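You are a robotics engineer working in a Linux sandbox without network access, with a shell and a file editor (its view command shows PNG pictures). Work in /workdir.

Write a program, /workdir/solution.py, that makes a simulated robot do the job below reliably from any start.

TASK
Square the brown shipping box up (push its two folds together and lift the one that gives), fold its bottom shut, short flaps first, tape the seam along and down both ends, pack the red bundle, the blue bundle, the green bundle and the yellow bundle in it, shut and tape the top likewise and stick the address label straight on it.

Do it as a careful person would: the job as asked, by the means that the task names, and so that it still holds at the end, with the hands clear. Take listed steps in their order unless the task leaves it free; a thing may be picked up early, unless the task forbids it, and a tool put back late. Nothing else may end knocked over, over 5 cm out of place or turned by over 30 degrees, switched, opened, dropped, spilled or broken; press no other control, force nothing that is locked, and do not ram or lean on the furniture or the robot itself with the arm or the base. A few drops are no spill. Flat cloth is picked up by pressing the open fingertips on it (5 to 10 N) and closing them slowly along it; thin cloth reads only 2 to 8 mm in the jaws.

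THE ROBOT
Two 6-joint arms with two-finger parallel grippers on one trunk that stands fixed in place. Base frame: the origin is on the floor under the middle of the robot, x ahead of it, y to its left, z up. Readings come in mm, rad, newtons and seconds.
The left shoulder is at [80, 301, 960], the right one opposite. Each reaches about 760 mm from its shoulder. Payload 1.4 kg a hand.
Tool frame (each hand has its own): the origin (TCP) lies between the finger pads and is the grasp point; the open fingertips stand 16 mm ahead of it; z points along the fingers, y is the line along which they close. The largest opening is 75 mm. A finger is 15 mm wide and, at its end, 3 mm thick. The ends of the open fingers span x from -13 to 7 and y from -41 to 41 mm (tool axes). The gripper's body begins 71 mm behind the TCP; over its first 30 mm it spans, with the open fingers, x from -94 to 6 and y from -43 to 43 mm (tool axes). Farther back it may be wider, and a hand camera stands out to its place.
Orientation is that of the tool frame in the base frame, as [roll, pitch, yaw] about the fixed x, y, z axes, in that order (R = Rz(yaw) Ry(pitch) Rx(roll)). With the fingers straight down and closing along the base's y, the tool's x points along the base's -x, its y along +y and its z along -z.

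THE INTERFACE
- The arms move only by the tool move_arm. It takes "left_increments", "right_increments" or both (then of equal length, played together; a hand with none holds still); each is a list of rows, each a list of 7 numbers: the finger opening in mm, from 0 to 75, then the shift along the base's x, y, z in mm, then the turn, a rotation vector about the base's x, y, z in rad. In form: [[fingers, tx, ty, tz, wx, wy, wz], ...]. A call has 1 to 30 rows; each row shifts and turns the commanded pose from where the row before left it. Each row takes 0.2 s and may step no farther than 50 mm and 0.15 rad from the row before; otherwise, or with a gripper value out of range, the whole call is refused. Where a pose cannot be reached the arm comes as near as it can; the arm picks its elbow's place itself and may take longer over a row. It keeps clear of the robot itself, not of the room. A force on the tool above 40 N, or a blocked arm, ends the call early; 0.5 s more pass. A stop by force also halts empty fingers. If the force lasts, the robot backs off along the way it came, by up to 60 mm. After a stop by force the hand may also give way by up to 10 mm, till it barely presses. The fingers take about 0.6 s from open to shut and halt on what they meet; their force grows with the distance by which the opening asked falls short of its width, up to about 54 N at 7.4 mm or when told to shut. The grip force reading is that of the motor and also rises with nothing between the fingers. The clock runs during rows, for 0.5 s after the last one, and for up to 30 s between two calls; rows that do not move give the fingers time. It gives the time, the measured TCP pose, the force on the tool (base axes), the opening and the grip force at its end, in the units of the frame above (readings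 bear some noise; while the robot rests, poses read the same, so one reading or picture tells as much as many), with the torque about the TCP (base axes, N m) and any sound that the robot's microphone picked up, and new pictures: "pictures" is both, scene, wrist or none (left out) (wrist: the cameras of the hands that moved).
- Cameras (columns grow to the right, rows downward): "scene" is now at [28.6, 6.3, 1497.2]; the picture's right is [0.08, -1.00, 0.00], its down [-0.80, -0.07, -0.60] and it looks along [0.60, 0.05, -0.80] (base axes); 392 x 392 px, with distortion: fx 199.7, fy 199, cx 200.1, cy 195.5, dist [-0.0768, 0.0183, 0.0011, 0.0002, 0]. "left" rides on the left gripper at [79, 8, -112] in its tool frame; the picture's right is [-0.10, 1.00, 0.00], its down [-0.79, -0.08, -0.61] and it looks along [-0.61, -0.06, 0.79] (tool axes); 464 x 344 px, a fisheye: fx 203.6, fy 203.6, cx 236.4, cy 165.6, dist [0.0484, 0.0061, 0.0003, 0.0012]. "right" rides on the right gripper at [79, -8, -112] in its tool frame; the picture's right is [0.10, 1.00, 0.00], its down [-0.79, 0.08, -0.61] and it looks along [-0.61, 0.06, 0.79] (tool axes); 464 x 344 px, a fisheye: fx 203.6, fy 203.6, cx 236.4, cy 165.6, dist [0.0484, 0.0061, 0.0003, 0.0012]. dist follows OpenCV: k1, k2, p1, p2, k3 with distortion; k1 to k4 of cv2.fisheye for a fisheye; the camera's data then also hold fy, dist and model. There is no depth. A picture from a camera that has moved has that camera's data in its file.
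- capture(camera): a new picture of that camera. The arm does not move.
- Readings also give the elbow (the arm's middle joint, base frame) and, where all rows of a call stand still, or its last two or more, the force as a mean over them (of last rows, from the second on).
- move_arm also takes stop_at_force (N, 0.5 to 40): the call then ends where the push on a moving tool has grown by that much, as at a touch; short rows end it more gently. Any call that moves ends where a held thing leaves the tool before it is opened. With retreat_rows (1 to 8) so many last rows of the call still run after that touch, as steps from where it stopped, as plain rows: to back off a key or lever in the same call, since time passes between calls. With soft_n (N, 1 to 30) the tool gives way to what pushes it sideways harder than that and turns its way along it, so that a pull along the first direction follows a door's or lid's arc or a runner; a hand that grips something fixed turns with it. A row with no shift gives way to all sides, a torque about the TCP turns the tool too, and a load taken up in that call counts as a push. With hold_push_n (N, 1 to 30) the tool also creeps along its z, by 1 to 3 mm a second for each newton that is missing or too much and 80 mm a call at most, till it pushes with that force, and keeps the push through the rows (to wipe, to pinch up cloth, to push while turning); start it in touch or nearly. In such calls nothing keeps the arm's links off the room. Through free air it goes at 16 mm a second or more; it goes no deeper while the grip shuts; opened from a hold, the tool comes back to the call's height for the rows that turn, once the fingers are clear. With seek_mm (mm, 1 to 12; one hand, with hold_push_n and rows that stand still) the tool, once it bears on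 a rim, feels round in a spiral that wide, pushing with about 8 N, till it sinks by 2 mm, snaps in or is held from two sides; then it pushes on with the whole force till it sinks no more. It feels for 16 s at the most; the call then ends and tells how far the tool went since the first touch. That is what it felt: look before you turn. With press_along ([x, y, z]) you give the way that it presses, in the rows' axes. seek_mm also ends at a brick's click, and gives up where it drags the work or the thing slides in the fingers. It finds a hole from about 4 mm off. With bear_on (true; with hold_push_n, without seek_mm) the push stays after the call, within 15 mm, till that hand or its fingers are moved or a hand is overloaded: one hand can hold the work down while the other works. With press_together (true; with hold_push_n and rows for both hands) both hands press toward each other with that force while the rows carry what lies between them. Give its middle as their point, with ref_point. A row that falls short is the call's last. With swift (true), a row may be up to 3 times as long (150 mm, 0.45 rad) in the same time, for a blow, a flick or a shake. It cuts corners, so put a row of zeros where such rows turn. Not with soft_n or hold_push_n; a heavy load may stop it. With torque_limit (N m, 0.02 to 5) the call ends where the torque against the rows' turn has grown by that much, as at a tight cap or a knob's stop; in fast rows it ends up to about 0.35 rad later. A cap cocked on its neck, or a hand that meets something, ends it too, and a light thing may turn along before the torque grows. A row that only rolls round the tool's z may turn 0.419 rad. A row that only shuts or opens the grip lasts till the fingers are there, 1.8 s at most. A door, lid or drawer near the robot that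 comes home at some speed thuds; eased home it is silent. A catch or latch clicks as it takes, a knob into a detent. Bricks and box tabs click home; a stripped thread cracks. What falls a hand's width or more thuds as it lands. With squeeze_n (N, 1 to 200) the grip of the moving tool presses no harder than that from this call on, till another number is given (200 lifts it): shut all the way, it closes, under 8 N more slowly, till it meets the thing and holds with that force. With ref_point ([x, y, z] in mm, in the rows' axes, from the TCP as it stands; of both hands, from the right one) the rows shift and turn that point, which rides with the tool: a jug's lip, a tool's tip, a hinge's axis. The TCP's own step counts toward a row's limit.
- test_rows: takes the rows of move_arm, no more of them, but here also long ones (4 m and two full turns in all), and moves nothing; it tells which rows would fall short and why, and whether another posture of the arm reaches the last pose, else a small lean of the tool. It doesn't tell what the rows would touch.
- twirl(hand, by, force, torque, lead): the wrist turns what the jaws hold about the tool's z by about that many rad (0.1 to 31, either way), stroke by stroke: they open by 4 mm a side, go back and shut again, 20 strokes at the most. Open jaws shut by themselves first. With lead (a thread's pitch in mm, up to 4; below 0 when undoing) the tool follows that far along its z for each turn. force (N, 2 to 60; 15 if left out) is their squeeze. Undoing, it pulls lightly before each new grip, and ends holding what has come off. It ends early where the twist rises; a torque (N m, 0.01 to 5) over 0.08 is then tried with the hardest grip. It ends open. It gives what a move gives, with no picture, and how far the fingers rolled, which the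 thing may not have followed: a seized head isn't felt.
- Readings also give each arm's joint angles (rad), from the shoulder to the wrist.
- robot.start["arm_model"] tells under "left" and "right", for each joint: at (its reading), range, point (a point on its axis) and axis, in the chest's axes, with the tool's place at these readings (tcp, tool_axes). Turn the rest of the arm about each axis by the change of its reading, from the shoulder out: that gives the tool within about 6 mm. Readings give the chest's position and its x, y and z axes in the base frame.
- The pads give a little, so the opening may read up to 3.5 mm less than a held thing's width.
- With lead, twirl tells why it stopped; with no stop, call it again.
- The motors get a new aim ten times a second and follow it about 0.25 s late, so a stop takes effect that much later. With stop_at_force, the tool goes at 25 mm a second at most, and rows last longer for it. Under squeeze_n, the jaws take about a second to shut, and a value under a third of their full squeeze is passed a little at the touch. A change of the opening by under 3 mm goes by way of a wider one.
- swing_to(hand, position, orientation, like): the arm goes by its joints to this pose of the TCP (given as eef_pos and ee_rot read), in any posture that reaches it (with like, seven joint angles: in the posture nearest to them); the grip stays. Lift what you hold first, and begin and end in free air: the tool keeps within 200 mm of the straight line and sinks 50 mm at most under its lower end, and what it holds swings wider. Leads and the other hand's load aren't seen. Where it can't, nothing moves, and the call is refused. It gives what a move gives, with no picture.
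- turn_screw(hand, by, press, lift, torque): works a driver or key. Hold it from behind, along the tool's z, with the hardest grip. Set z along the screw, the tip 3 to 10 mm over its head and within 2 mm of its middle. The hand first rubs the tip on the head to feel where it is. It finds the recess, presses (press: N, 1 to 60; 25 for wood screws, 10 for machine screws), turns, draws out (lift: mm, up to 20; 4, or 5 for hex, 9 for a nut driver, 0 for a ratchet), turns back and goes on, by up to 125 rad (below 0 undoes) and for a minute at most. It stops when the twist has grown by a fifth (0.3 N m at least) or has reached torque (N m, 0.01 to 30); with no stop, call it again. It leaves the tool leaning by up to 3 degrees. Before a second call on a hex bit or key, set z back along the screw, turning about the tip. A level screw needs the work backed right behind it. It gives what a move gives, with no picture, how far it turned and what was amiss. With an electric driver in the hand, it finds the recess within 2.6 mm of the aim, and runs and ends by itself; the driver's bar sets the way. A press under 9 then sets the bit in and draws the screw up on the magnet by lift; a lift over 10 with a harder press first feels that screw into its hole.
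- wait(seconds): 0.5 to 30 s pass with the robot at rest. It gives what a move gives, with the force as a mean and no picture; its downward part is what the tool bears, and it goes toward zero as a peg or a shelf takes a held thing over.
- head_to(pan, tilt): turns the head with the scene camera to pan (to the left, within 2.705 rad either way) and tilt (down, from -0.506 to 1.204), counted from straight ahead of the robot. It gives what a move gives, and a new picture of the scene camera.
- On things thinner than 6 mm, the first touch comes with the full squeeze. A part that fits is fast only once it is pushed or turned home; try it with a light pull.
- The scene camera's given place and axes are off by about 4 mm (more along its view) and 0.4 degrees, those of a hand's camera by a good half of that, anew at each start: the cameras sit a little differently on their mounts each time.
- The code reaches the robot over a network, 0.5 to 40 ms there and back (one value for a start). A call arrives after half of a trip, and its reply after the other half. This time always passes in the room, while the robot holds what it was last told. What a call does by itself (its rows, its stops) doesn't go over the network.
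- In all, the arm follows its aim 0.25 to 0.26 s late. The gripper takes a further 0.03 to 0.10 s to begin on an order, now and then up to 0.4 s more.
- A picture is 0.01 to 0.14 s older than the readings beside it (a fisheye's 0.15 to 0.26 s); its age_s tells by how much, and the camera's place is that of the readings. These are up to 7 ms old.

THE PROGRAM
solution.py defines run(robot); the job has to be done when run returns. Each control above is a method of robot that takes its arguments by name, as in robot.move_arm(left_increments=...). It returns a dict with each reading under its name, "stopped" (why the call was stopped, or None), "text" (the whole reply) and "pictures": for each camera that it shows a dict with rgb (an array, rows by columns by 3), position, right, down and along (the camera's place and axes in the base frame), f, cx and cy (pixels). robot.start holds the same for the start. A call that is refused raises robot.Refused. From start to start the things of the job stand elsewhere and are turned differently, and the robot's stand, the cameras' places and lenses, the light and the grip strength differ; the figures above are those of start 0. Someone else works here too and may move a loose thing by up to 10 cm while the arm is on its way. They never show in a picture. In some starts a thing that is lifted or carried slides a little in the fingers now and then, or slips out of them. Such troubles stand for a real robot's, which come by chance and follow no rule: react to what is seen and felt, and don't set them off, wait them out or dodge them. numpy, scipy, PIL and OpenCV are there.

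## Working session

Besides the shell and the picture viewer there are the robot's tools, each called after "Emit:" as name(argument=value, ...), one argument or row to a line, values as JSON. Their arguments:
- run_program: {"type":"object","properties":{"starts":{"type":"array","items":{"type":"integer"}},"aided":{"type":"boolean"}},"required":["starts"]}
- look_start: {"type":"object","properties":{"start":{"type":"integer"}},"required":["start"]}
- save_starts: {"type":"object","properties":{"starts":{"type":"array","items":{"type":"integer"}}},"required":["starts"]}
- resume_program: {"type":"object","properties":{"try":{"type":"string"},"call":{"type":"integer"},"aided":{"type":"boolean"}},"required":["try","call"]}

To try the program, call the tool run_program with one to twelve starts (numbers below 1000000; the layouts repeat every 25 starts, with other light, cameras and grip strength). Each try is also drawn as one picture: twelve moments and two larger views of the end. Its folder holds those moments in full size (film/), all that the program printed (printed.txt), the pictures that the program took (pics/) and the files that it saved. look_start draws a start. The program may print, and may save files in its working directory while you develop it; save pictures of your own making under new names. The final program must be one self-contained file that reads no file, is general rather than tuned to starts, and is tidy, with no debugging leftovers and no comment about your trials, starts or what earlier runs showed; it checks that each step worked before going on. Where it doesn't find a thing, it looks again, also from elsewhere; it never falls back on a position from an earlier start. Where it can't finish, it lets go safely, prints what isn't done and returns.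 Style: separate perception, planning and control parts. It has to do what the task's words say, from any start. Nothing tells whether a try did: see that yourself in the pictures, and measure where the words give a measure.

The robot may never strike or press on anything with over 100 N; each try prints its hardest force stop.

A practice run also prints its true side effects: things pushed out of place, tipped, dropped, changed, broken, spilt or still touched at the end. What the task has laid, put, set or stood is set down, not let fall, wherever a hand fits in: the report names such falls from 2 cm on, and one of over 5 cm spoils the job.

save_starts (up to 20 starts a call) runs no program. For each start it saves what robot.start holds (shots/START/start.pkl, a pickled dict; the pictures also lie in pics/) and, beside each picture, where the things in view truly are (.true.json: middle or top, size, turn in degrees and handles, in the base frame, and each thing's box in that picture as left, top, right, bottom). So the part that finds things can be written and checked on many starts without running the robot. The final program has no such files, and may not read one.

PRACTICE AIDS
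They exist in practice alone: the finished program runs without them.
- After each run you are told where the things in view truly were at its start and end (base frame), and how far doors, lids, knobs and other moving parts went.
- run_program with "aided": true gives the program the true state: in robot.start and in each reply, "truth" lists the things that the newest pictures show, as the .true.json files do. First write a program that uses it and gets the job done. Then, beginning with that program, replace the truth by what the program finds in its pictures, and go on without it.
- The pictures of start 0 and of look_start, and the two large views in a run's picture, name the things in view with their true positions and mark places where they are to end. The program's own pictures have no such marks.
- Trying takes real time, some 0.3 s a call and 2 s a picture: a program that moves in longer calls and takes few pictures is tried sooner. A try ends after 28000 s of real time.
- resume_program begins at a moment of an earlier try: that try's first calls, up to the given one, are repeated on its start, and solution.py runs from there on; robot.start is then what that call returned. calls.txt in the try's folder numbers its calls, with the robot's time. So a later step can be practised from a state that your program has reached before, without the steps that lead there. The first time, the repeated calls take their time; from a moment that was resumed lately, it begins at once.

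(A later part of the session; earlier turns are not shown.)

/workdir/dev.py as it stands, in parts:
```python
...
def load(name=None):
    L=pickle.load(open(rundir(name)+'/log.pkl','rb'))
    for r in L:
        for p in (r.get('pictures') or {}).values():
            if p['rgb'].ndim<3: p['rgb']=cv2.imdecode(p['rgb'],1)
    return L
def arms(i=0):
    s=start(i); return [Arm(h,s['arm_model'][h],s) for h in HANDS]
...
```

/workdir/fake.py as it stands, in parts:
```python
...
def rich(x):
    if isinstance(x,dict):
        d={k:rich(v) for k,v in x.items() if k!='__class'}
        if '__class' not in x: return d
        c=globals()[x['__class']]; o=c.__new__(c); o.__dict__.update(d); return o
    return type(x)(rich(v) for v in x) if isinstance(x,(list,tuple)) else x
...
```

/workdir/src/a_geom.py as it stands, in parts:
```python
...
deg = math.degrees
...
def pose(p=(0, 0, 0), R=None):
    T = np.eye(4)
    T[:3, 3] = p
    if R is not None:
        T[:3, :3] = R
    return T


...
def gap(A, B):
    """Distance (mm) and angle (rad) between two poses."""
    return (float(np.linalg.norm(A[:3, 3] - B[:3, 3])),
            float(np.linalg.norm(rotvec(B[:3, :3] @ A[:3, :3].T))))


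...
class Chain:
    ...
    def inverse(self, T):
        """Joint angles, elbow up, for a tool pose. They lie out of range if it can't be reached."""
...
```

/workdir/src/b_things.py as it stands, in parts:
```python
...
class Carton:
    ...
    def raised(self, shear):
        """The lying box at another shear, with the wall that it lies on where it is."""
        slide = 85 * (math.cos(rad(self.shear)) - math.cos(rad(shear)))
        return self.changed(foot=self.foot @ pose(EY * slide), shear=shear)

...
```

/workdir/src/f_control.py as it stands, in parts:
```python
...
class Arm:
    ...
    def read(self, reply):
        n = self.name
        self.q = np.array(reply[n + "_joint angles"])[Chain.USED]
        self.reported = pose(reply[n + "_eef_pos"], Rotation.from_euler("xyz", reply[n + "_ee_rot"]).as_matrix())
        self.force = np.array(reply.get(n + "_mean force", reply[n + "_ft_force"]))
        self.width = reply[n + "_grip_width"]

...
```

```bash
cd /workdir && cat > sq.py <<'EOF'
import sys; runs=sys.argv[1:]
exec(open('/workdir/jb.py').read())
I=lambda v:'('+' '.join('%.0f'%x for x in v)+')'
for run in runs:
    L=load(run); A=arms(); a=A[1]
    for i,r in enumerate(L[:260]):
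        if r['call']=='move_arm' and r.get('state') and r['right_ft_force'][1]<-20 and L[i-1].get('right_ft_force',[0,0])[1]>-15:
            st=rich(pickle.loads(r['state'])); a.__dict__.update(st['right']); a.read(r); box=st['scene']['box']; told=a.told.copy()
            o=[run,r['n'],I(box.raised(2).foot[:2,3]),'e',I((a.pose-a.goal)[:3,3]),'lag',I((told-a.reported)[:3,3]),'%.0f'%deg(gap(told,a.reported)[1]),'F',I(a.force)]
            x=L[i+1]
            for row in x['kw']['right_increments']: told=pose(told[:3,3]+row[1:4],Rotation.from_rotvec(row[4:]).as_matrix()@told[:3,:3])
            p=a.pose; a.read(x); o+=['|',len(x['kw']['right_increments']),'d',I((a.pose-p)[:3,3]),'lag',I((told-a.reported)[:3,3]),'%.0f'%deg(gap(told,a.reported)[1]),'F',I(a.force),'q',I(np.degrees(a.q)),I(np.degrees(a.chain.inverse(told)-a.q)),(x['stopped'] or '')[:10]]
            print(*o)
EOF
python3 sq.py $(ls runs | grep "^08"); python3 - <<'EOF'
import pickle
L=pickle.load(open('/workdir/runs/081_start163/log.pkl','rb'))
print([r for r in L if r['n']==77][0]['text'][:900])
EOF
```

```text
080_start140 129 (427 -17) e (11 17 5) lag (7 119 53) 29 F (-4 -29 3) | 7 d (-2 -1 18) lag (7 120 67) 29 F (-2 -28 -1) q (13 36 104 32 76 15) (7 -2 -3 -9 -26 7) 
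080_start141 96 (445 -10) e (5 13 4) lag (-10 132 48) 30 F (-3 -29 2) | 7 d (-1 -0 18) lag (-8 133 66) 30 F (-1 -28 -1) q (12 44 90 42 76 12) (8 -2 -2 -7 -28 8) 
080_start142 99 (441 29) e (2 13 5) lag (-8 133 55) 30 F (-3 -30 2) | 7 d (-2 -1 16) lag (-7 134 74) 31 F (-0 -29 -1) q (17 46 87 43 75 15) (8 -3 -3 -10 -27 7) 
080_start143 120 (440 -18) e (1 17 2) lag (-8 124 47) 29 F (-3 -30 2) | 7 d (1 -0 22) lag (-7 126 61) 30 F (-1 -29 0) q (12 41 96 38 76 11) (7 -2 -2 -8 -27 6) 
080_start144 80 (449 -25) e (-5 15 2) lag (-19 125 40) 28 F (1 -29 4) | 7 d (-0 -0 18) lag (-12 128 61) 28 F (0 -30 0) q (10 48 84 48 73 8) (8 -1 -2 -4 -27 7) 
080_start145 115 (453 -15) e (5 16 4) lag (-9 130 47) 29 F (-3 -28 2) | 7 d (-1 -0 17) lag (-8 131 65) 30 F (-1 -28 -1) q (13 44 91 40 77 12) (8 -2 -2 -8 -27 7) 
080_start146 85 (465 -13) e (1 18 3) lag (-10 132 47) 29 F (-3 -29 2) | 7 d (-1 -0 21) lag (-7 133 64) 29 F (-1 -29 -0) q (11 49 81 48 74 11) (8 -2 -3 -7 -27 7) 
080_start147 134 (451 -21) e (1 16 3) lag (-16 125 45) 29 F (-4 -30 2) | 7 d (1 -0 21) lag (-15 128 61) 29 F (0 -29 0) q (12 43 91 41 76 13) (8 -2 -2 -7 -27 7) 
080_start148 100 (447 -11) e (0 14 3) lag (-13 127 45) 29 F (-4 -29 2) | 7 d (1 0 21) lag (-11 129 61) 29 F (0 -29 0) q (12 46 86 46 75 9) (8 -2 -2 -7 -27 7) 
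080_start149 102 (438 -16) e (4 15 4) lag (-6 125 48) 29 F (-3 -28 2) | 7 d (-0 -0 19) lag (-6 126 65) 29 F (-0 -28 -0) q (12 44 92 42 74 11) (8 -2 -2 -8 -27 7) 
080_start150 111 (453 -23) e (-1 18 3) lag (-12 123 45) 28 F (-4 -29 3) | 7 d (1 -0 17) lag (-10 126 65) 29 F (-0 -29 -0) q (11 45 90 42 73 9) (8 -2 -2 -6 -27 7) 
080_start152 132 (438 -12) e (-3 13 3) lag (-2 123 47) 29 F (-4 -30 4) | 7 d (2 0 17) lag (-1 124 65) 29 F (-1 -30 -1) q (11 44 92 44 74 13) (7 -2 -2 -8 -27 7) 
081_start153 81 (448 6) e (-1 15 5) lag (0 128 56) 30 F (-6 -30 2) | 7 d (-6 -1 15) lag (4 129 75) 30 F (-1 -29 -1) q (14 45 91 44 71 14) (8 -3 -3 -11 -27 7) 
081_start154 99 (461 -11) e (0 20 4) lag (-11 131 45) 29 F (-4 -29 2) | 7 d (0 0 20) lag (-11 132 62) 29 F (-0 -28 -0) q (13 48 83 46 75 8) (8 -1 -3 -6 -27 7) 
081_start155 123 (438 -17) e (3 14 1) lag (-5 128 49) 30 F (-4 -31 2) | 7 d (-0 -2 20) lag (-5 131 63) 30 F (-1 -30 0) q (13 41 96 37 78 12) (8 -2 -3 -7 -28 7) 
081_start156 146 (451 -21) e (-0 17 1) lag (-8 123 47) 29 F (-2 -28 2) | 7 d (-2 -0 17) lag (-3 125 65) 29 F (-2 -28 -0) q (11 41 96 37 75 13) (7 -2 -3 -7 -27 7) 
081_start157 113 (436 -17) e (-1 12 2) lag (-16 126 49) 30 F (-2 -29 2) | 7 d (1 2 18) lag (-13 127 67) 30 F (-0 -28 -1) q (11 41 96 37 73 6) (8 -2 -2 -6 -28 7) 
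081_start158 142 (452 -26) e (-4 15 3) lag (-19 125 39) 28 F (-1 -29 3) | 7 d (-1 -0 19) lag (-11 128 59) 29 F (-0 -30 -0) q (10 46 87 47 75 9) (8 -2 -2 -6 -28 7) 
081_start159 98 (452 -16) e (-2 18 2) lag (-8 127 46) 29 F (-5 -28 3) | 7 d (2 0 21) lag (-8 128 62) 29 F (-1 -27 0) q (13 45 87 44 75 10) (8 -2 -2 -8 -27 7) 
081_start160 100 (445 -10) e (3 18 4) lag (-7 128 53) 30 F (-5 -29 2) | 7 d (2 -0 21) lag (-10 128 66) 31 F (-1 -28 0) q (14 41 94 36 76 12) (7 -2 -2 -9 -27 6) 
081_start161 102 (446 -31) e (-0 18 2) lag (-17 123 40) 29 F (-0 -28 3) | 7 d (2 0 20) lag (-13 126 58) 29 F (0 -28 -0) q (12 43 93 39 77 10) (7 -2 -2 -5 -27 7) 
081_start163 76 (445 30) e (4 19 6) lag (-7 127 63) 31 F (-4 -28 2) | 7 d (-7 -10 13) lag (-4 137 85) 32 F (-1 -27 -1) q (19 41 95 34 77 23) (8 -3 -4 -12 -26 7) stopped in
081_start163 94 (442 31) e (7 19 6) lag (-2 126 65) 31 F (-3 -27 2) | 7 d (-4 -10 13) lag (-2 135 86) 32 F (-2 -27 -2) q (19 40 97 32 77 24) (8 -3 -4 -12 -26 7) stopped in
081_start163 113 (441 29) e (8 16 5) lag (-2 127 67) 31 F (-5 -29 1) | 7 d (-2 -9 17) lag (-4 136 83) 33 F (-1 -27 -1) q (18 40 96 33 77 24) (8 -3 -3 -13 -26 8) stopped in
081_start163 132 (441 27) e (8 18 5) lag (-2 126 64) 31 F (-5 -28 2) | 7 d (-5 -9 13) lag (-0 134 86) 32 F (-1 -27 -1) q (18 40 97 32 77 24) (8 -3 -3 -13 -26 8) stopped in
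081_start170 112 (453 -15) e (5 17 5) lag (-10 128 46) 29 F (-3 -28 2) | 7 d (1 0 19) lag (-10 129 63) 30 F (-0 -28 -0) q (13 44 90 41 77 12) (7 -2 -2 -7 -27 7) 
081_start174 100 (437 -13) e (-2 16 2) lag (-12 125 44) 29 F (-3 -28 4) | 7 d (2 -0 16) lag (-10 127 65) 29 F (1 -29 -1) q (12 45 90 43 75 9) (8 -2 -2 -6 -28 7) 
time: 112.9
left_eef_pos: [442.1, 254.5, 754.6]
left_ee_rot: [-2.438, 0.045, 3.11]
left_ft_force: [1.0, 4.7, 1.9]
left_mean force: [0.46, 28.24, 2.74]
left_wrist_torque: [-0.01, 0.0, -0.04]
left_grip_width: 0.0
left_finger_force: 45.7
left_joint angles: [-0.141, 0.96, 0.0, 1.51, 0.773, 0.873, -0.229]
left_elbow: [296.3, 332.2, 1111.0]
right_eef_pos: [427.1, -119.0, 787.4]
right_ee_rot: [2.864, 0.068, 3.075]
right_ft_force: [0.6, -2.3, -0.5]
right_mean force: [-1.06, -27.05, -1.17]
right_wrist_torque: [-0.01, -0.03, 0.0]
right_grip_width: 74.9
right_finger_force: 1.9
right_joint angles: [0.323, 0.719, 0.0, 1.662, 0.592, 1.339, 0.4]
right_elbow: [240.6, -239.8, 1158.2]
left joints allow a turn about the tool's z of: [1.92, -2.269]
right joints allow a turn about the tool's z of: [1.571, -2.618]
chest position: [0.0, 0.1, 960.0]
chest axes: [[1.0, 0.0001, 0.0], [-0.0001, 1.0, 0.0], [0.0, 0.
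```

```bash
cd /workdir && ls && cat tmp/f1.txt | tail -30 && cat tmp/f2.txt | tail -60 && grep -n "def open_folds" -A75 src/g1_job.py
```

```text
bak
boxseq.py
brief.py
dev.py
dry.py
ed.py
exp
fake.py
fake_eyes.py
fallen.py
fit.py
fk.sh
fkall.sh
flapsat.py
frc.py
gslips.py
jb.py
jerr.py
jumps.py
lab.py
labq.py
lagq.py
lane.py
legs.py
lid.py
lifts.py
mc.sh
mcs.sh
mk.py
mklay.py
old
out.sh
outs.sh
p_.py
part.sh
peel.py
percept.py
percept2.py
pics
pp.py
relayout.py
runs
seen.py
shots
show.py
slips.py
solution.py
sq.py
src
stance.py
stances.py
start0
stays.py
stays2.py
t3.py
t4.py
t5.py
t6.py
tips.py
tipsum.py
tmp
tr.sh
trace.py
tuck.py
turns.py
turns2.py
wall.py
zoom.py
1/1 ok p:gun p:red d:box p:gun p:red p:blu RAKE45 p:gre p:yel p:gun p:gun {'smooth533.smooth:apart': -4} t=749 cpu=46
0/1 ok p:gun p:red d:box p:gun p:gun p:red p:blu RAKE45 p:gre p:yel p:gun p:gun  t=750 cpu=63
2/1 ok p:gun p:blu p:gre d:box p:gun p:gun p:red p:blu p:gre p:yel p:gun p:gun  t=752 cpu=62
3/1 ok p:gun p:red d:box p:gun p:red p:blu p:gre p:gre p:yel p:yel p:gun p:gun {'stick518.stick:apart': 0, 'stick519.stick:apart': 0} t=740 cpu=45
4/1 ok p:gun p:red d:box p:gun p:gun p:red p:blu RAKE45 p:gre RAKE38 p:yel p:gun p:gun {'smooth533.smooth:apart': -4} t=779 cpu=51
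5/1 ok p:gun p:red d:box p:gun p:gun p:red p:blu p:gre p:yel p:gun p:gun {'smooth533.smooth:apart': -4} t=730 cpu=51
7/1 ok p:gun p:red d:box p:gun p:red p:blu p:gre p:yel p:gun p:gun  t=716 cpu=55
6/1 ok p:gun p:red p:blu d:box p:gun p:gun p:red p:blu p:gre p:yel p:gun p:gun  t=752 cpu=72
8/1 ok p:gun p:red p:gre d:box p:gun p:red p:blu p:gre p:yel p:yel p:gun p:gun  t=759 cpu=67
9/1 ok p:gun p:blu d:box p:gun p:gun RAKE38 p:red p:blu p:gre RAKE45 p:yel p:gun p:gun {'smooth533.smooth:apart': -4} t=768 cpu=77
10/1 ok p:gun p:red d:box p:gun p:red p:blu p:gre p:gre p:yel p:yel p:gun p:gun  t=733 cpu=58
11/1 ok p:red d:box p:gun p:gun p:red p:blu RAKE30 p:gre p:gre p:yel p:gun p:gun {'lay_ready411.reach:lgreen': 0, 'smooth533.smooth:apart': -4} t=755 cpu=85
12/1 ok p:red d:box p:gun p:gun p:gun p:red p:blu p:gre p:yel p:gun p:gun {'smooth533.smooth:apart': -4} t=731 cpu=68
13/1 ok p:gun p:red d:box p:gun p:red p:blu p:gre p:gre p:yel p:gun p:gun  t=743 cpu=52
176/0 ok p:gun d:box p:gun p:red p:blu RAKE45 p:gre p:gre p:yel p:yel p:gun p:gun {'lay_ready411.reach:lgreen': 0, 'smooth533.smooth:apart': -4} t=745 cpu=53
175/0 ok p:gun p:red d:box p:gun p:gun p:red p:blu p:gre RAKE45 p:yel p:gun p:gun  t=764 cpu=59
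177/0 ok p:gun d:box p:gun p:gun p:red p:blu p:gre p:gre RAKE38 p:yel p:gun p:gun  t=767 cpu=59
178/0 ok p:gun p:red RAKE30 d:box p:gun p:gun p:red p:blu p:gre p:yel p:yel p:gun p:gun {'smooth533.smooth:apart': -4} t=772 cpu=67
179/0 ok p:gun p:red d:box p:gun p:red p:blu p:gre p:gre RAKE42 p:yel p:gun p:gun  t=761 cpu=44
180/0 ok p:gun p:red d:box p:gun p:red p:blu RAKE30 p:gre p:yel p:gun p:gun {'smooth533.smooth:apart': -4} t=732 cpu=59
181/0 ok p:gun p:red d:box p:gun p:red p:blu p:gre p:gre p:yel p:yel p:gun p:gun {'smooth533.smooth:apart': -4} t=752 cpu=57
182/0 ok p:red p:blu d:box p:gun p:gun p:red p:blu RAKE38 p:gre p:yel p:yel p:gun p:gun {'smooth533.smooth:apart': -4} t=763 cpu=74
183/0 ok p:gun d:box p:gun p:red p:blu p:blu RAKE30 p:gre RAKE36 p:yel p:gun p:gun  t=755 cpu=58
184/0 FAIL 3 standing the box bottom up: there is no room or reach to turn the box @approach91<tip147<quarter_turn142<stand_up115 box[440.  65.] 0 p:red p:blu d:box  t=95 cpu=44
185/0 ok p:red d:box p:gun p:gun p:gun p:red p:blu RAKE30 p:gre p:yel p:yel p:gun p:gun  t=776 cpu=85
186/0 ok p:gun p:red d:box p:gun p:gun p:red p:blu p:gre p:gre p:yel p:gun p:gun {'smooth533.smooth:apart': -4} t=744 cpu=75
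187/0 ok p:red p:blu d:box p:gun p:gun p:red p:blu RAKE30 p:gre p:yel p:gun p:gun {'lay_ready411.reach:lgreen': 0, 'smooth533.smooth:apart': -4} t=754 cpu=62
188/0 ok p:red p:blu d:box p:gun p:gun p:gun p:red p:blu RAKE38 p:gre p:yel p:yel p:gun p:gun {'smooth533.smooth:apart': -4} t=772 cpu=74
88:    def open_folds(self, flat):
89-        """The creases give only to a hard push. It has to ease as they do, or the box would snap open."""
90-        for giving in (7, 11):
91-            stages = [(2, 0), (2, 28)], [(giving, 28)], [(15, 17), (22, 11), (32, 7), (45, 4)]      # shear, push
92-            for stage, step in zip(stages, (5, 4, 7)):
93-                self.rig.move({self.left: [bracing(flat, n) for _, n in stage],
94-                               self.right: [lifting(flat, *stop) for stop in stage]}, step, rest=3)
95-            if self.eyes.shear(self.views(), [flat.raised(angle) for angle in (10, 40)]) > 27:
96-                return
97-            self.rig.move({self.right: [lifting(flat, angle, 4) for angle in (30, 15, 2)]}, 12)
98-        self.scene.box = flat
99-        raise Trouble("the box doesn't open")
100-
101-    def overbend(self, flat):
102-        rig, left, right = self.rig, self.left, self.right
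103-        rising = [lifting(flat, angle, 2) for angle in range(54, 100, 9) if angle > self.scene.box.shear]
104-        rig.move({left: bracing(flat, 2), right: [*rising, lifting(flat, 100, 1, 3)]}, 12)
105-        rig.withdraw(left, *np.array([(-10, 45, 50), (-60, 190, 150)]) @ flat.foot[:3, :3].T)
106-        rig.move({right: [lifting(flat, angle, 1, 2) for angle in range(105, 136, 5)]}, 12)
107-        rig.wait(4)
108-        easing_off = zip(range(130, 79, -10), (8, 12, 12, 15, 26, 45))
109-        rig.move({right: [lifting(flat, angle, up=up) for angle, up in easing_off]}, 10)
110-        rig.withdraw(right, (-50, -120, 20))
111-
112-    def stand_up(self):
113-        if not self.scene.box.upright:
114-            self.clear(self.plan.work_zone() + self.plan.turning_zone(self.scene.box.foot), self.loose)
115-            self.quarter_turn([(self.plan.folding_place @ pose(R=rz(90)), -8), *self.plan.feet(9)])
116-
117-    def true_up(self):
118-        """With both ends open the box skews easily, and would then collapse. A squeeze by open hands sets it square."""
119-        scene, place, across = self.scene, self.plan.folding_place, pose(R=rz(90))
120-        self.locate("box")
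121-        for remaining in reversed(range(4)):
122-            skew = self.eyes.shear(self.views(), [scene.box.settled().changed(shear=a) for a in (90, 76, 104)]) - 90
123-            if not remaining or abs(skew) < 5 and near(scene.box.foot, place, 25, 0.08):
124-                break
125-            scene.box = scene.box.changed(foot=scene.box.foot @ across, stance=rz(-90))
126-            with suppress(NoRoom):
127-                self.tip(0, [(place @ across, 0)])
128-        scene.box = scene.box.changed(shear=90.0)
129-
130-    def turn_over(self):
131-        """Two quarter turns bring the taped bottom down."""
132-        feet = self.plan.feet(0)
133-        self.clear(self.plan.work_zone() + self.plan.turning_zone(feet[0][0]), self.loose)
134-        while self.scene.box.lower != Carton.SHUT:
135-            if abs(self.scene.box.yaw) > 10:
136-                self.tip(0, feet)
137-            self.quarter_turn(feet)
138-
139-    def quarter_turn(self, feet):
140-        with suppress(NoRoom):
141-            return self.tip(90, feet)
142-        self.tip(0, self.plan.turning_feet(feet))
143-        self.tip(90, feet)
144-
145-    def tip(self, angle, feet):
146-        """Squeeze the box between the hands, turn it and set it down."""
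147-        plan = self.approach("box", self.plan.turn, angle, feet)
148-        before = self.scene.box
149-        self.reach(plan, before.foot, step=7)
150-        for arm in self.arms:
151-            arm.push_point = NAIL
152-        for way in ([before.foot], plan.way):
153-            self.rig.move({t.arm: [(t.at(frame), -7.5 * t.arm.side * frame[:3, 1]) for frame in way]
154-                           for t in plan.touches}, 13, rest=2)
155-        self.rig.press({arm: EASE for arm in self.arms}, rest=2)
156-        self.scene.box = plan.result
157-        self.reach(plan, plan.way[-1], 1)
158-        if angle and not self.eyes.turned(self.views()[0], plan.result, before.changed(foot=feet[0][0])):
159-            raise Trouble("the box didn't turn with the hands")
160-
161-    def bring_box(self, feet, leeway=(32, 0.15)):
162-        """See to it that the upright box stands near the first of the feet, or at least on one of them."""
163-        self.locate("box")
```

```bash
cd /workdir && grep -n "def squaring_place" -B2 -A60 src/e1_box.py; cat sq.py; cat ed.py; cat mk.py
```

```text
33-                     Touch(self.right, flat @ shifted(fold_lift(box.shear), EY * -10), OPEN, (0, 0, 70))])
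34-
35:    def squaring_place(self):
36-        """Where the flat box is best squared up."""
37-        now, fixed = self.scene.box.foot, self.scene.only(*self.FIXED)
38-        nearest = max(440, self.scene.places["table"][0, 3] + 100)
39-        options = []
40-        for x, y, yaw in product((0, 20, 40, -15, -30), range(-80, 101, 20), (0, 8, -6)):
41-            foot = pose((nearest + x, y, TABLE), rz(yaw))
42-            room = clearance(apply(np.array(between(now, foot, 6)), footprint(FLAT_BOX.parts)), 0, fixed)
43-            if room[1:].min() > min(room[0] - 1, 10):
44-                cost = 0.03 * (max(x, -20 * x) + abs(y + 20)) + 0.3 * max(yaw, -6 * yaw)
45-                options.append((foot, 0.02 * gap(now, foot)[0] + cost, [
46-                    Sweep(self.left, [foot @ FOLD_STOP], SHUT, fixed),
47-                    Sweep(self.right, [foot @ fold_lift(a) for a in (2, 30, 60, 90, 115, 138)], OPEN, fixed)]))
48-        return choose(options, "square the box up")
49-
50-    @property
51-    def folding_place(self):
52-        return pose(self.spot(max(self.station[0], 458), -5, 135), rz(-78))
53-
54-    def work_zone(self):
55-        """The part of the table that the box and the hands need once it is square."""
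56-        return [Drum(self.station, (350, 350, 200)), Block(self.station + (20, 0, 0), (180, 480, 200)),
57-                Block(self.folding_place, (265, 195, 200))]
58-
59-    def squaring_zone(self, foot):
60-        flat = [Block(frame, (290, 425, 200)) for frame in between(self.scene.box.foot, foot, 5)[1:]]
61-        hands = [Block(foot @ pose((-15, 265, 0)), (220, 120, 200)), Block(foot @ pose((0, -235, 0)), (180, 60, 200))]
62-        return flat + hands + self.turning_zone(foot @ FLAT_BOX.raised(90).foot)
63-
64-    @staticmethod
65-    def turning_zone(foot):
66-        return [Block(foot @ pose((-20, 0, 0)), (115, 630, 200))]
67-
68-    def slide(self, foot):
69-        """Both hands press on the flat box and draw it to a place."""
70-        now = self.scene.box.foot
71-        way = between(now, foot, 5)
72-
73-        def options(arm):
74-            for x, y, pitch, turn in product((0, -35), (110, 150), (20, 28, GRIPPING), (0, -25 * arm.side)):
75-                point = (x, y * arm.side, 11 - 3 * arm.side * y / 205)
76-                touch = Touch(arm, placed(point, rz(turn) @ ry(-pitch) @ DOWN, NAIL), 40)
77-                touch.away[2] += 170 * math.sin(rad(self.scene.box.shear - Carton.FLAT))
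78-                poses = [touch.at(now, 1), *(touch.at(frame) for frame in way), touch.at(foot, 1)]
79-                yield touch, 0.05 * (pitch + abs(x)), self.sweeps(arm, poses, touch.width, "box")
80-
81-        return Plan([choose(options(arm), "slide the flat box") for arm in (self.left, self.right)], way[1:])
82-
83-    def feet(self, yaw, aside=0.0, ahead=0.0):
84-        """Places at and about the station, with their costs."""
85-        return [(pose(self.station + (x + ahead, y + aside, 0), rz(yaw)), 0.2 * math.hypot(x, y))
86-                for x, y in ((0, 0), (-20, 0), (20, 0), (0, -30), (0, 30))]
87-
88-    def turn(self, angle, feet):
89-        for _, plan in sorted(self.turns(self.scene.box, angle, feet), key=lambda o: -o[0]):
90-            return plan
91-        raise NoRoom("there is no room or reach to turn the box")
92-
93-    def turning_feet(self, ends):
94-        """Where the box could stand for a quarter turn."""
95-        return [(foot, cost) for foot, cost in self.feet(0) + self.feet(0, aside=70)
import sys; runs=sys.argv[1:]
exec(open('/workdir/jb.py').read())
I=lambda v:'('+' '.join('%.0f'%x for x in v)+')'
for run in runs:
    L=load(run); A=arms(); a=A[1]
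    for i,r in enumerate(L[:260]):
        if r['call']=='move_arm' and r.get('state') and r['right_ft_force'][1]<-20 and L[i-1].get('right_ft_force',[0,0])[1]>-15:
            st=rich(pickle.loads(r['state'])); a.__dict__.update(st['right']); a.read(r); box=st['scene']['box']; told=a.told.copy()
            o=[run,r['n'],I(box.raised(2).foot[:2,3]),'e',I((a.pose-a.goal)[:3,3]),'lag',I((told-a.reported)[:3,3]),'%.0f'%deg(gap(told,a.reported)[1]),'F',I(a.force)]
            x=L[i+1]
            for row in x['kw']['right_increments']: told=pose(told[:3,3]+row[1:4],Rotation.from_rotvec(row[4:]).as_matrix()@told[:3,:3])
            p=a.pose; a.read(x); o+=['|',len(x['kw']['right_increments']),'d',I((a.pose-p)[:3,3]),'lag',I((told-a.reported)[:3,3]),'%.0f'%deg(gap(told,a.reported)[1]),'F',I(a.force),'q',I(np.degrees(a.q)),I(np.degrees(a.chain.inverse(told)-a.q)),(x['stopped'] or '')[:10]]
            print(*o)
import glob
def path(f): return glob.glob('/workdir/src/'+f+'*')[0] if '/' not in f else '/workdir/'+f
def sub(f,*pairs):
    s=open(path(f)).read()
    for a,b in zip(pairs[::2],pairs[1::2]):
        assert a in s,(f,a); s=s.replace(a,b,1)
    open(path(f),'w').write(s)
def span(f,a,b,new):
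    """replace from a up to (not including) b"""
    s=open(path(f)).read(); i=s.index(a); j=s.index(b,i+1) if b else len(s); open(path(f),'w').write(s[:i]+new+s[j:])
def method(f,name,new):
    """replace a def (any indentation)"""
    import re
    s=open(path(f)).read(); m=re.search(r'^( *)def '+name+r'\(',s,re.M); e=re.compile(r'\n+(?= {0,%d}\S)|\n*\Z'%len(m[1])).search(s,m.end())
    open(path(f),'w').write(s[:m.start()]+new.strip('\n')+s[e.start():])
# usage: mk.py exp/file.py [try call]   -> builds solution.py (dev build)
import sys,glob,pickle,base64
src=''.join(open(f).read() for f in sorted(glob.glob('/workdir/src/*.py')))
st,n0='',0
if len(sys.argv)>2:
    d=sorted(glob.glob(f'/workdir/runs/{sys.argv[2]}*'))[0]; n0=int(sys.argv[3])
    st=base64.b64encode([r for r in pickle.load(open(d+'/log.pkl','rb')) if r['n']==n0][0]['state']).decode()
s=src+open('/workdir/exp/model.py').read()+f'FIRST={int((sys.argv+[0]*3)[4])}\nLAST={int((sys.argv+[99]*5)[5])}\nN0={n0}\nSTATE={st!r}\n'+open('/workdir/exp/harness.py').read()+open(sys.argv[1]).read()
compile(s,'solution.py','exec'); open('/workdir/solution.py','w').write(s)
```

```bash
cd /workdir && cat src/f_control.py && sed -n 1,88p src/g1_job.py && sed -n 1,34p src/e1_box.py
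```

```text
# ============================================================================
# Control
# ============================================================================
class Arm:
    """One arm: its calibrated kinematics, its readings and what it was last told."""
    FLEX = np.radians([0, 0.055, 0.02, 0.45, 0, 0])      # unsensed bending, rad per N m
    PLAY = np.radians([0, 0, 0, 0, 0.3, 0.45])           # play that a load takes up
    LAG = vec(5, 7, 10, 10, 11, 10) / 1000               # how far friction lets a joint trail,
    LOAD_LAG = vec(1.5, 1.5, 1.5, 6, 6, 6) / 1000        # and by how much more for each N m
    DROOP = vec(0, 2, 5, 0, 0, 0) / 1000
    STIFFNESS = vec(80, 80, 80, 10, 10, 10)              # N m per rad

    def __init__(self, name, model, reply):
        self.name = name
        self.side = 1 if name == "left" else -1
        self.chain = Chain(model, np.array(reply["chest position"]))
        self.offsets, self.shift, self.mount = np.zeros(6), np.zeros(3), np.eye(4)
        self.carry(None)
        self.push_point = TIP
        self.trim = np.zeros(6)
        self.read(reply)
        self.grip = min(self.width, OPEN)
        self.rebase()

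    def read(self, reply):
        n = self.name
        self.q = np.array(reply[n + "_joint angles"])[Chain.USED]
        self.reported = pose(reply[n + "_eef_pos"], Rotation.from_euler("xyz", reply[n + "_ee_rot"]).as_matrix())
        self.force = np.array(reply.get(n + "_mean force", reply[n + "_ft_force"]))
        self.width = reply[n + "_grip_width"]

    def carry(self, thing, grasp=None, load=None):
        """Note what the hand holds: its name, the tool's pose in its frame, and its middle and weight."""
        self.thing, self.grasp = thing, grasp
        self.held = [part.at(inv(grasp)) for part in PARTS[thing]] if thing else []
        self.load = load and (apply(inv(grasp), load[0]), load[1])

    @property
    def idle(self):
        return not (self.thing or self.push.any())

    @property
    def burdened(self):
        return bool(self.load) and self.load[1] > 2

    def rebase(self):
        """Take the arm's aim to be where it now stands."""
        self.aimed, self.trend = self.q.copy(), np.zeros(6)
        self.push = self.pushing = EASE     # force to exert, in base axes, and how far it has been built up
        self.told = self.chain.forward(self.q)[0]

    def torques(self, q, own=True):
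        T, points, axes = self.chain.forward(q)
        weights = [((T @ (*self.load[0], 1))[..., :3], self.load[1], 6)] if self.load else []
        if own:
            weights += [((T @ (-40, 0, -110, 1))[..., :3], 8.8, 6), (points[..., 4, :], 3.9, 4),
                        (points[..., 3, :], 5.9, 3), (points[..., 2, :], 12.8, 2)]
        torque = np.zeros(np.shape(q))
        for place, newtons, joints in weights:
            lever = (place[..., None, :] - points) / 1000
            torque += newtons * (lever[..., 0] * axes[..., 1] - lever[..., 1] * axes[..., 0]) * (np.arange(6) < joints)
        return torque

    def sag(self, q):
        torque = self.torques(q)
        return self.FLEX * torque + self.PLAY * np.tanh(torque / 0.1)

    def yielding(self, q, arrived):
        """How far beyond q the motors have to aim in order to get there, or to stay once friction helps."""
        T, points, axes = self.chain.forward(q)
        pushing = np.cross(axes, apply(T, self.push_point) - points) @ self.pushing / 1000
        bearing_up = pushing - self.torques(q, own=False)
        trend = -0.6 * np.tanh(bearing_up / 0.2) if arrived else self.trend
        friction = (self.LAG + self.LOAD_LAG * np.abs(pushing - self.torques(q))) * trend
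        return self.trim - self.DROOP + friction + bearing_up / self.STIFFNESS

    def pose_at(self, q):
        return pose(self.shift) @ self.chain.forward(q + self.offsets + self.sag(q))[0]

    @property
    def pose(self):
        return self.pose_at(self.q)

    @property
    def goal(self):
        return self.pose_at(self.aimed)

    def solve(self, T, rough=False):
        """Joint readings that put the true tool at T; out of range if there are none."""
        q = self.chain.inverse(pose(-self.shift) @ T) - self.offsets
        return q if rough else q - self.sag(q)

    def nearest(self, T):
        return self.chain.within(self.solve(T), 0.08)

    def outline(self, track, width=None, held=None):
        """Middles and radii of balls that outline the arm, the hand and what it holds, for each posture."""
        T, points, axes = self.chain.forward(track + self.offsets + self.sag(track))
        local = np.vstack([hand_outline(round(self.width if width is None else width)),
                           *(p.filling() for p in (self.held if held is None else held))])
        middles = np.concatenate([limb_outline(points, axes, self.chain.sense), apply(T, local)], -2)
        return middles + self.shift, np.r_[LIMB_RADII, np.zeros(len(local))]

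    def row(self, q, push=None, arrived=False):
        """The next row of a move, so that the joints come to rest at q."""
        if push is not None:
            self.push = push
        self.trend = np.clip(self.trend + (q - self.aimed) / 0.006, -1, 1)
        self.trim = self.trim * math.exp(-np.abs(q - self.aimed).max() / 0.5)
        self.aimed = q
        change = self.push - self.pushing
        self.pushing = self.pushing + change * min(1, 3.0 / max(np.linalg.norm(change), 0.1))
        ahead = self.chain.within(q + self.yielding(q, arrived), 0.015)
        T, before = self.chain.forward(ahead)[0], self.told
        far, turn = gap(before, T)
        self.told = T = blend(before, T, min(1, 49 / max(far, 1), 0.147 / max(turn, 0.01)))
        return [float(v) for v in (min(self.grip, OPEN), *(T[:3, 3] - before[:3, 3]),
                                   *rotvec(T[:3, :3] @ before[:3, :3].T))]


class Rig:
    """Both arms and the cameras, in true (calibrated) coordinates."""

    def __init__(self, robot, scene):
        self.robot, self.scene = robot, scene
        self.arms = {h: Arm(h, robot.start["arm_model"][h], robot.start) for h in HANDS}
        self.left, self.right = self.arms["left"], self.arms["right"]
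        self.head_mount = np.eye(4)
        self.reply, self.heard, self.adrift, self.rested = robot.start, "", set(), True

    def note(self, reply):
        self.heard += str(reply.get("heard") or "")
        if "left_eef_pos" in reply:
            self.reply = reply
            for arm in self.arms.values():
                arm.read(reply)
        return reply

    def adopt(self, calibration):
        self.head_mount = calibration.error(calibration.result("scene"))
        for name, arm in self.arms.items():
            arm.offsets, arm.shift, mount = np.split(calibration.result(name), (6, 9))
            arm.mount = calibration.error(mount)

    def turn_head(self, pan):
        self.note(self.robot.head_to(pan=pan, tilt=0.99))
        self.wait(0.5)

    def view(self, camera, show_held=False):
        if camera != "scene" and not self.rested:       # its pictures come late, and would show the arm still swinging
            self.wait(0.5)
        view = View(self.note(self.robot.capture(camera=camera))["pictures"][camera], camera)
        if camera == "scene":
            view.pose = view.nominal @ self.head_mount
        else:
            arm = self.arms[camera]
            view.q, view.nominal = arm.q + arm.sag(arm.q), inv(arm.reported) @ view.pose
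            view.pose = arm.pose @ view.nominal @ arm.mount
        for arm in self.arms.values():
            view.hide(*arm.outline(arm.q, held=() if show_held else None))
        return view

    def play(self, tracks, rest=0):
        """Run tracks ({arm: [(joints, push), ...]}) together."""
        count = max(len(t) for t in tracks.values()) + rest
        for first in range(0, count, 28):
            part = {a: [t[min(i, len(t) - 1)] for i in range(first, min(first + 28, count))] for a, t in tracks.items()}
            stopped, aims = self.send(part)
            if stopped and "blocked;" in stopped and any(a.burdened for a in self.arms.values()):
                stopped, _ = self.send({arm: [end] * 6 for arm, end in aims.items()})   # its sag may pass for a block
            if stopped:
                raise Trouble(f"the robot stopped a move ({stopped})")

    def send(self, tracks):
        """One call. Tells why it was stopped, if it was, and where the arms were to end."""
        rows = {arm: [arm.row(*stop) for stop in track] for arm, track in tracks.items()}
        if any(arm.burdened for arm in tracks):
            for arm in tracks:
                rows[arm] += [arm.row(arm.aimed), arm.row(arm.aimed, arrived=arm.burdened)]
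        aims = {arm: (arm.aimed, arm.push) for arm in self.arms.values()}
        try:
            reply = self.note(self.robot.move_arm(**{a.name + "_increments": r for a, r in rows.items()}))
        except self.robot.Refused as refusal:
            reply = {"stopped": f"refused: {refusal}"}
        self.rested = False
        stopped = reply["stopped"] or ("out of reach" if "hand out of reach" in reply["text"] else None)
        if stopped:
            self.adrift = set(self.arms.values())
            for arm in self.adrift:
                if f"({arm.name} hand): the held thing left" in stopped:
                    arm.carry(None)
                arm.rebase()
        return stopped, aims

    def anchor(self):
        """Rows count from the robot's commanded pose, which a stop leaves uncertain: set it outright."""
        for arm in sorted(self.adrift, key=lambda a: a.side):
            with suppress(self.robot.Refused):
                turn = Rotation.from_matrix(arm.told[:3, :3]).as_euler("xyz")
                reply = self.robot.swing_to(hand=arm.name, position=arm.told[:3, 3].tolist(), orientation=turn.tolist(),
                                            like=list(self.reply[arm.name + "_joint angles"]))
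                if not self.note(reply)["stopped"]:
                    self.adrift.remove(arm)

    def move(self, paths, step=30.0, rest=0):
        """Straight lines through {arm: stop or stops}, by step mm a row. A stop is a pose or (pose, push)."""
        stops = {a: [(a.goal, a.push)] for a in paths}
        for arm, path in paths.items():
            for stop in path if isinstance(path, list) else [path]:
                stops[arm].append(stop if isinstance(stop, tuple) else (stop, stops[arm][-1][1]))
        tracks = {a: [] for a in paths}
        for k in range(1, max(len(p) for p in stops.values())):
            legs = {a: (*p[min(k - 1, len(p) - 1)], *p[min(k, len(p) - 1)]) for a, p in stops.items()}
            far, turn, harder = np.max([(*gap(A, B), np.linalg.norm(b - a)) for A, a, B, b in legs.values()], axis=0)
            count = max(1, math.ceil(max(far / step, turn / min(0.12, step / 200), harder / 3)))
            for arm, (A, push_a, B, push_b) in legs.items():
                for s in np.arange(1, count + 1) / count:
                    q = arm.solve(blend(A, B, s))
                    if arm.chain.slack(q) < -0.1:
                        raise Trouble(f"the {arm.name} arm can't reach {B[:3, 3].round()}")
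                    tracks[arm].append((arm.chain.within(q), (1 - s) * push_a + s * push_b))
        self.play(tracks, rest)

    def withdraw(self, arm, *shifts):
        """Stop pushing, and go through places shifted from here, or as near to them as the joints allow."""
        way = [arm.pose_at(arm.nearest(shifted(arm.goal, shift))) for shift in shifts]
        self.move({arm: [(arm.goal, EASE), *way]}, 20)

    def travel(self, goals, without=()):
        """Go to tool poses ({arm: pose}) by a way that touches nothing."""
        self.anchor()
        ends = {arm: arm.solve(T) for arm, T in goals.items() if not near(arm.goal, T, 1, 0.01)}
        for arm, q in ends.items():
            if arm.chain.slack(q) < -0.05:
                raise NoRoom(f"the {arm.name} arm can't reach {goals[arm][:3, 3].round()}")
        for stage in routes((self.left, self.right), ends, self.scene.blocks(*without)):
            self.play({arm: list(zip(track[1:])) for arm, track in stage.items()}, rest=1)

    def jaws(self, widths, rows=3):
        for arm, width in widths.items():
            arm.grip = float(width)
        self.play({a: [(a.aimed,)] * rows for a in widths})

    def press(self, pushes, rest=1):
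        """Change the pushes ({arm: force}) on the spot."""
        self.move({arm: (arm.goal, push) for arm, push in pushes.items()}, rest=rest)

    def wait(self, seconds):
        self.note(self.robot.wait(seconds=seconds))
        self.rested = True

    def settle(self, *arms, within=2.0, rounds=2):
        """In free air: take out what the arms still lie off their goals."""
        for _ in range(rounds):
            off = [a for a in arms if max(np.multiply(gap(a.pose, a.goal), (1, 120))) > within]
            if not off:
                return
            for arm in off:
                arm.trim = arm.trim + 0.8 * (arm.aimed - arm.q)
            self.play({a: [(a.aimed,)] for a in off})


# ============================================================================
# Control: the steps of the job
# ============================================================================
class Job(Handler):
    def __init__(self, robot):
        super().__init__(robot)
        self.loose, self.gun_home, self.label_spot = ["gun", *BUNDLES], None, None
        self.lane = self.steering = 0.0     # how far left of the seam the roller should run, and its correction

    def steps(self):
        def shutting(end):
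            return [(f"folding the {end} shut", self.fold_flaps), (f"taping the {end}", self.tape)]

        return [("looking the table over", self.survey),
                ("making room", self.make_room),
                ("squaring the box up", self.square),
                ("standing the box bottom up", self.stand_up),
                *shutting("bottom"),
                ("turning the box over", self.turn_over),
                *((f"packing the {NAMES[name]}", self.pack, name) for name in BUNDLES),
                *shutting("top"),
                ("sticking the label on", self.label),
                ("putting the tape gun back", self.put_gun_back)]

    def survey(self):
        """Find everything, and calibrate the arms on the flat box and the instruction card."""
        rig, scene = self.rig, self.scene
        self.park(*self.arms)
        rig.turn_head(0.0)
        views = self.views()
        self.eyes.survey(views[0])
        for name in NAMES:
            if not self.eyes.find(name, views):
                self.locate(name)
        for goals in self.plan.vantage_points():
            with suppress(NoRoom):
                rig.travel(goals)
                views += [rig.view(hand) for hand in HANDS]
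        self.park(*self.arms)
        calibration = Calibration(rig.arms, views, scene.box.foot, scene.places["leaflet"])
        if np.median(calibration.agreement) < 0.6 or calibration.agreement[0] < 0.5:
            raise Trouble("the cameras' views of the box don't agree")
        rig.adopt(calibration)
        foot, scene.places["leaflet"] = calibration.things(calibration.values)
        scene.put("box", foot)
        views = self.views()
        scene.places["table"] = find_table(views[0])
        for name in NAMES:
            self.eyes.find(name, views)
        self.eyes.lit_card, self.gun_home = self.eyes.brightness(views[0], scene.box), scene.frame("gun")

    def make_room(self):
        """Clear the things from around the flat box, and slide it to where both hands reach it well."""
        self.locate("box")
        foot = self.plan.squaring_place()
        self.clear(self.plan.work_zone() + self.plan.squaring_zone(foot), self.loose)
        for remaining in reversed(range(4)):
            if near(self.scene.box.foot, foot, 16, 0.07):
                return
            if not remaining:
                raise Trouble("the flat box doesn't slide")
            self.drag("box", self.approach("box", self.plan.slide, foot), 7)
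            self.scene.box = self.scene.box.changed(shear=min(self.scene.box.shear, 10))    # the hands flatten it
            self.locate("box", *self.arms)

    def square(self):
        """Push the folds together, lift the right one, and bend the walls past square so that they stay there."""
        if self.scene.box.shear > Carton.FLAT:
            if self.is_square():
                return
            self.make_room()
        plan = self.approach("box", self.plan.squaring)
        box, flat = self.scene.box, self.scene.box.raised(Carton.FLAT)
        self.left.push_point, self.right.push_point = TIP, FOLD_FINGER - 8 * EZ
        self.reach(plan, box.foot, 0.15, rest=1)
        self.rig.settle(*self.arms)
        self.reach(plan, box.foot, step=8)
        if box.shear < 27:
            self.scene.box = flat.raised(15)
            self.open_folds(flat)
        self.overbend(flat)
        if not self.is_square():
            raise Trouble("the box doesn't stay square")

    def is_square(self):
        return 72 < self.eyes.shear(self.views(), [self.scene.box.raised(angle) for angle in (85, 50, 15)]) < 120

    def open_folds(self, flat):
# ============================================================================
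# Planning: squaring and turning the box
# ============================================================================
FOLD_STOP = placed((-20, 207, -1), rx(-40) @ DOWN, TIP)     # the shut left hand at the flat box's left fold
FOLD_FINGER = vec(0, -OPEN / 2, 16)                         # the right hand's fingertip behind the right fold


def fold_lift(shear, up=0.0):
    """The open right hand astride the right fold, in the flat box's frame, when the box is raised to that shear."""
    c, s = math.cos(rad(shear)), math.sin(rad(shear))
    point = (np.interp(shear, (30, 90), (-20, -8)), -35 - 170 * c - 4 * s,
             up + 170 * s - np.interp(shear, (14, 40), (5, 13)))
    return placed(point, ry(-np.interp(shear, (30, 90), (0, 30))) @ rx(13) @ DOWN, FOLD_FINGER)


def lifting(flat, shear, newtons=0.0, down=0.0, up=0.0):
    """The right hand's pose and push at the fold of a box that lay flat there."""
    return flat.foot @ fold_lift(shear, up), flat.foot[:3, :3] @ (0, newtons, -down)


def bracing(flat, newtons):
    """The left hand's pose and push against it."""
    return flat.foot @ FOLD_STOP, flat.foot[:3, :3] @ (0, -newtons, -3 - newtons / 20)


class BoxPlanner(TablePlanner):
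    """Adds what is done to the box as a whole."""

    def squaring(self):
        box = self.scene.box
        flat = inv(box.foot) @ box.raised(Carton.FLAT).foot
        return Plan([Touch(self.left, flat @ shifted(FOLD_STOP, EY * 10), SHUT, (0, 5, 60)),
                     Touch(self.right, flat @ shifted(fold_lift(box.shear), EY * -10), OPEN, (0, 0, 70))])
```

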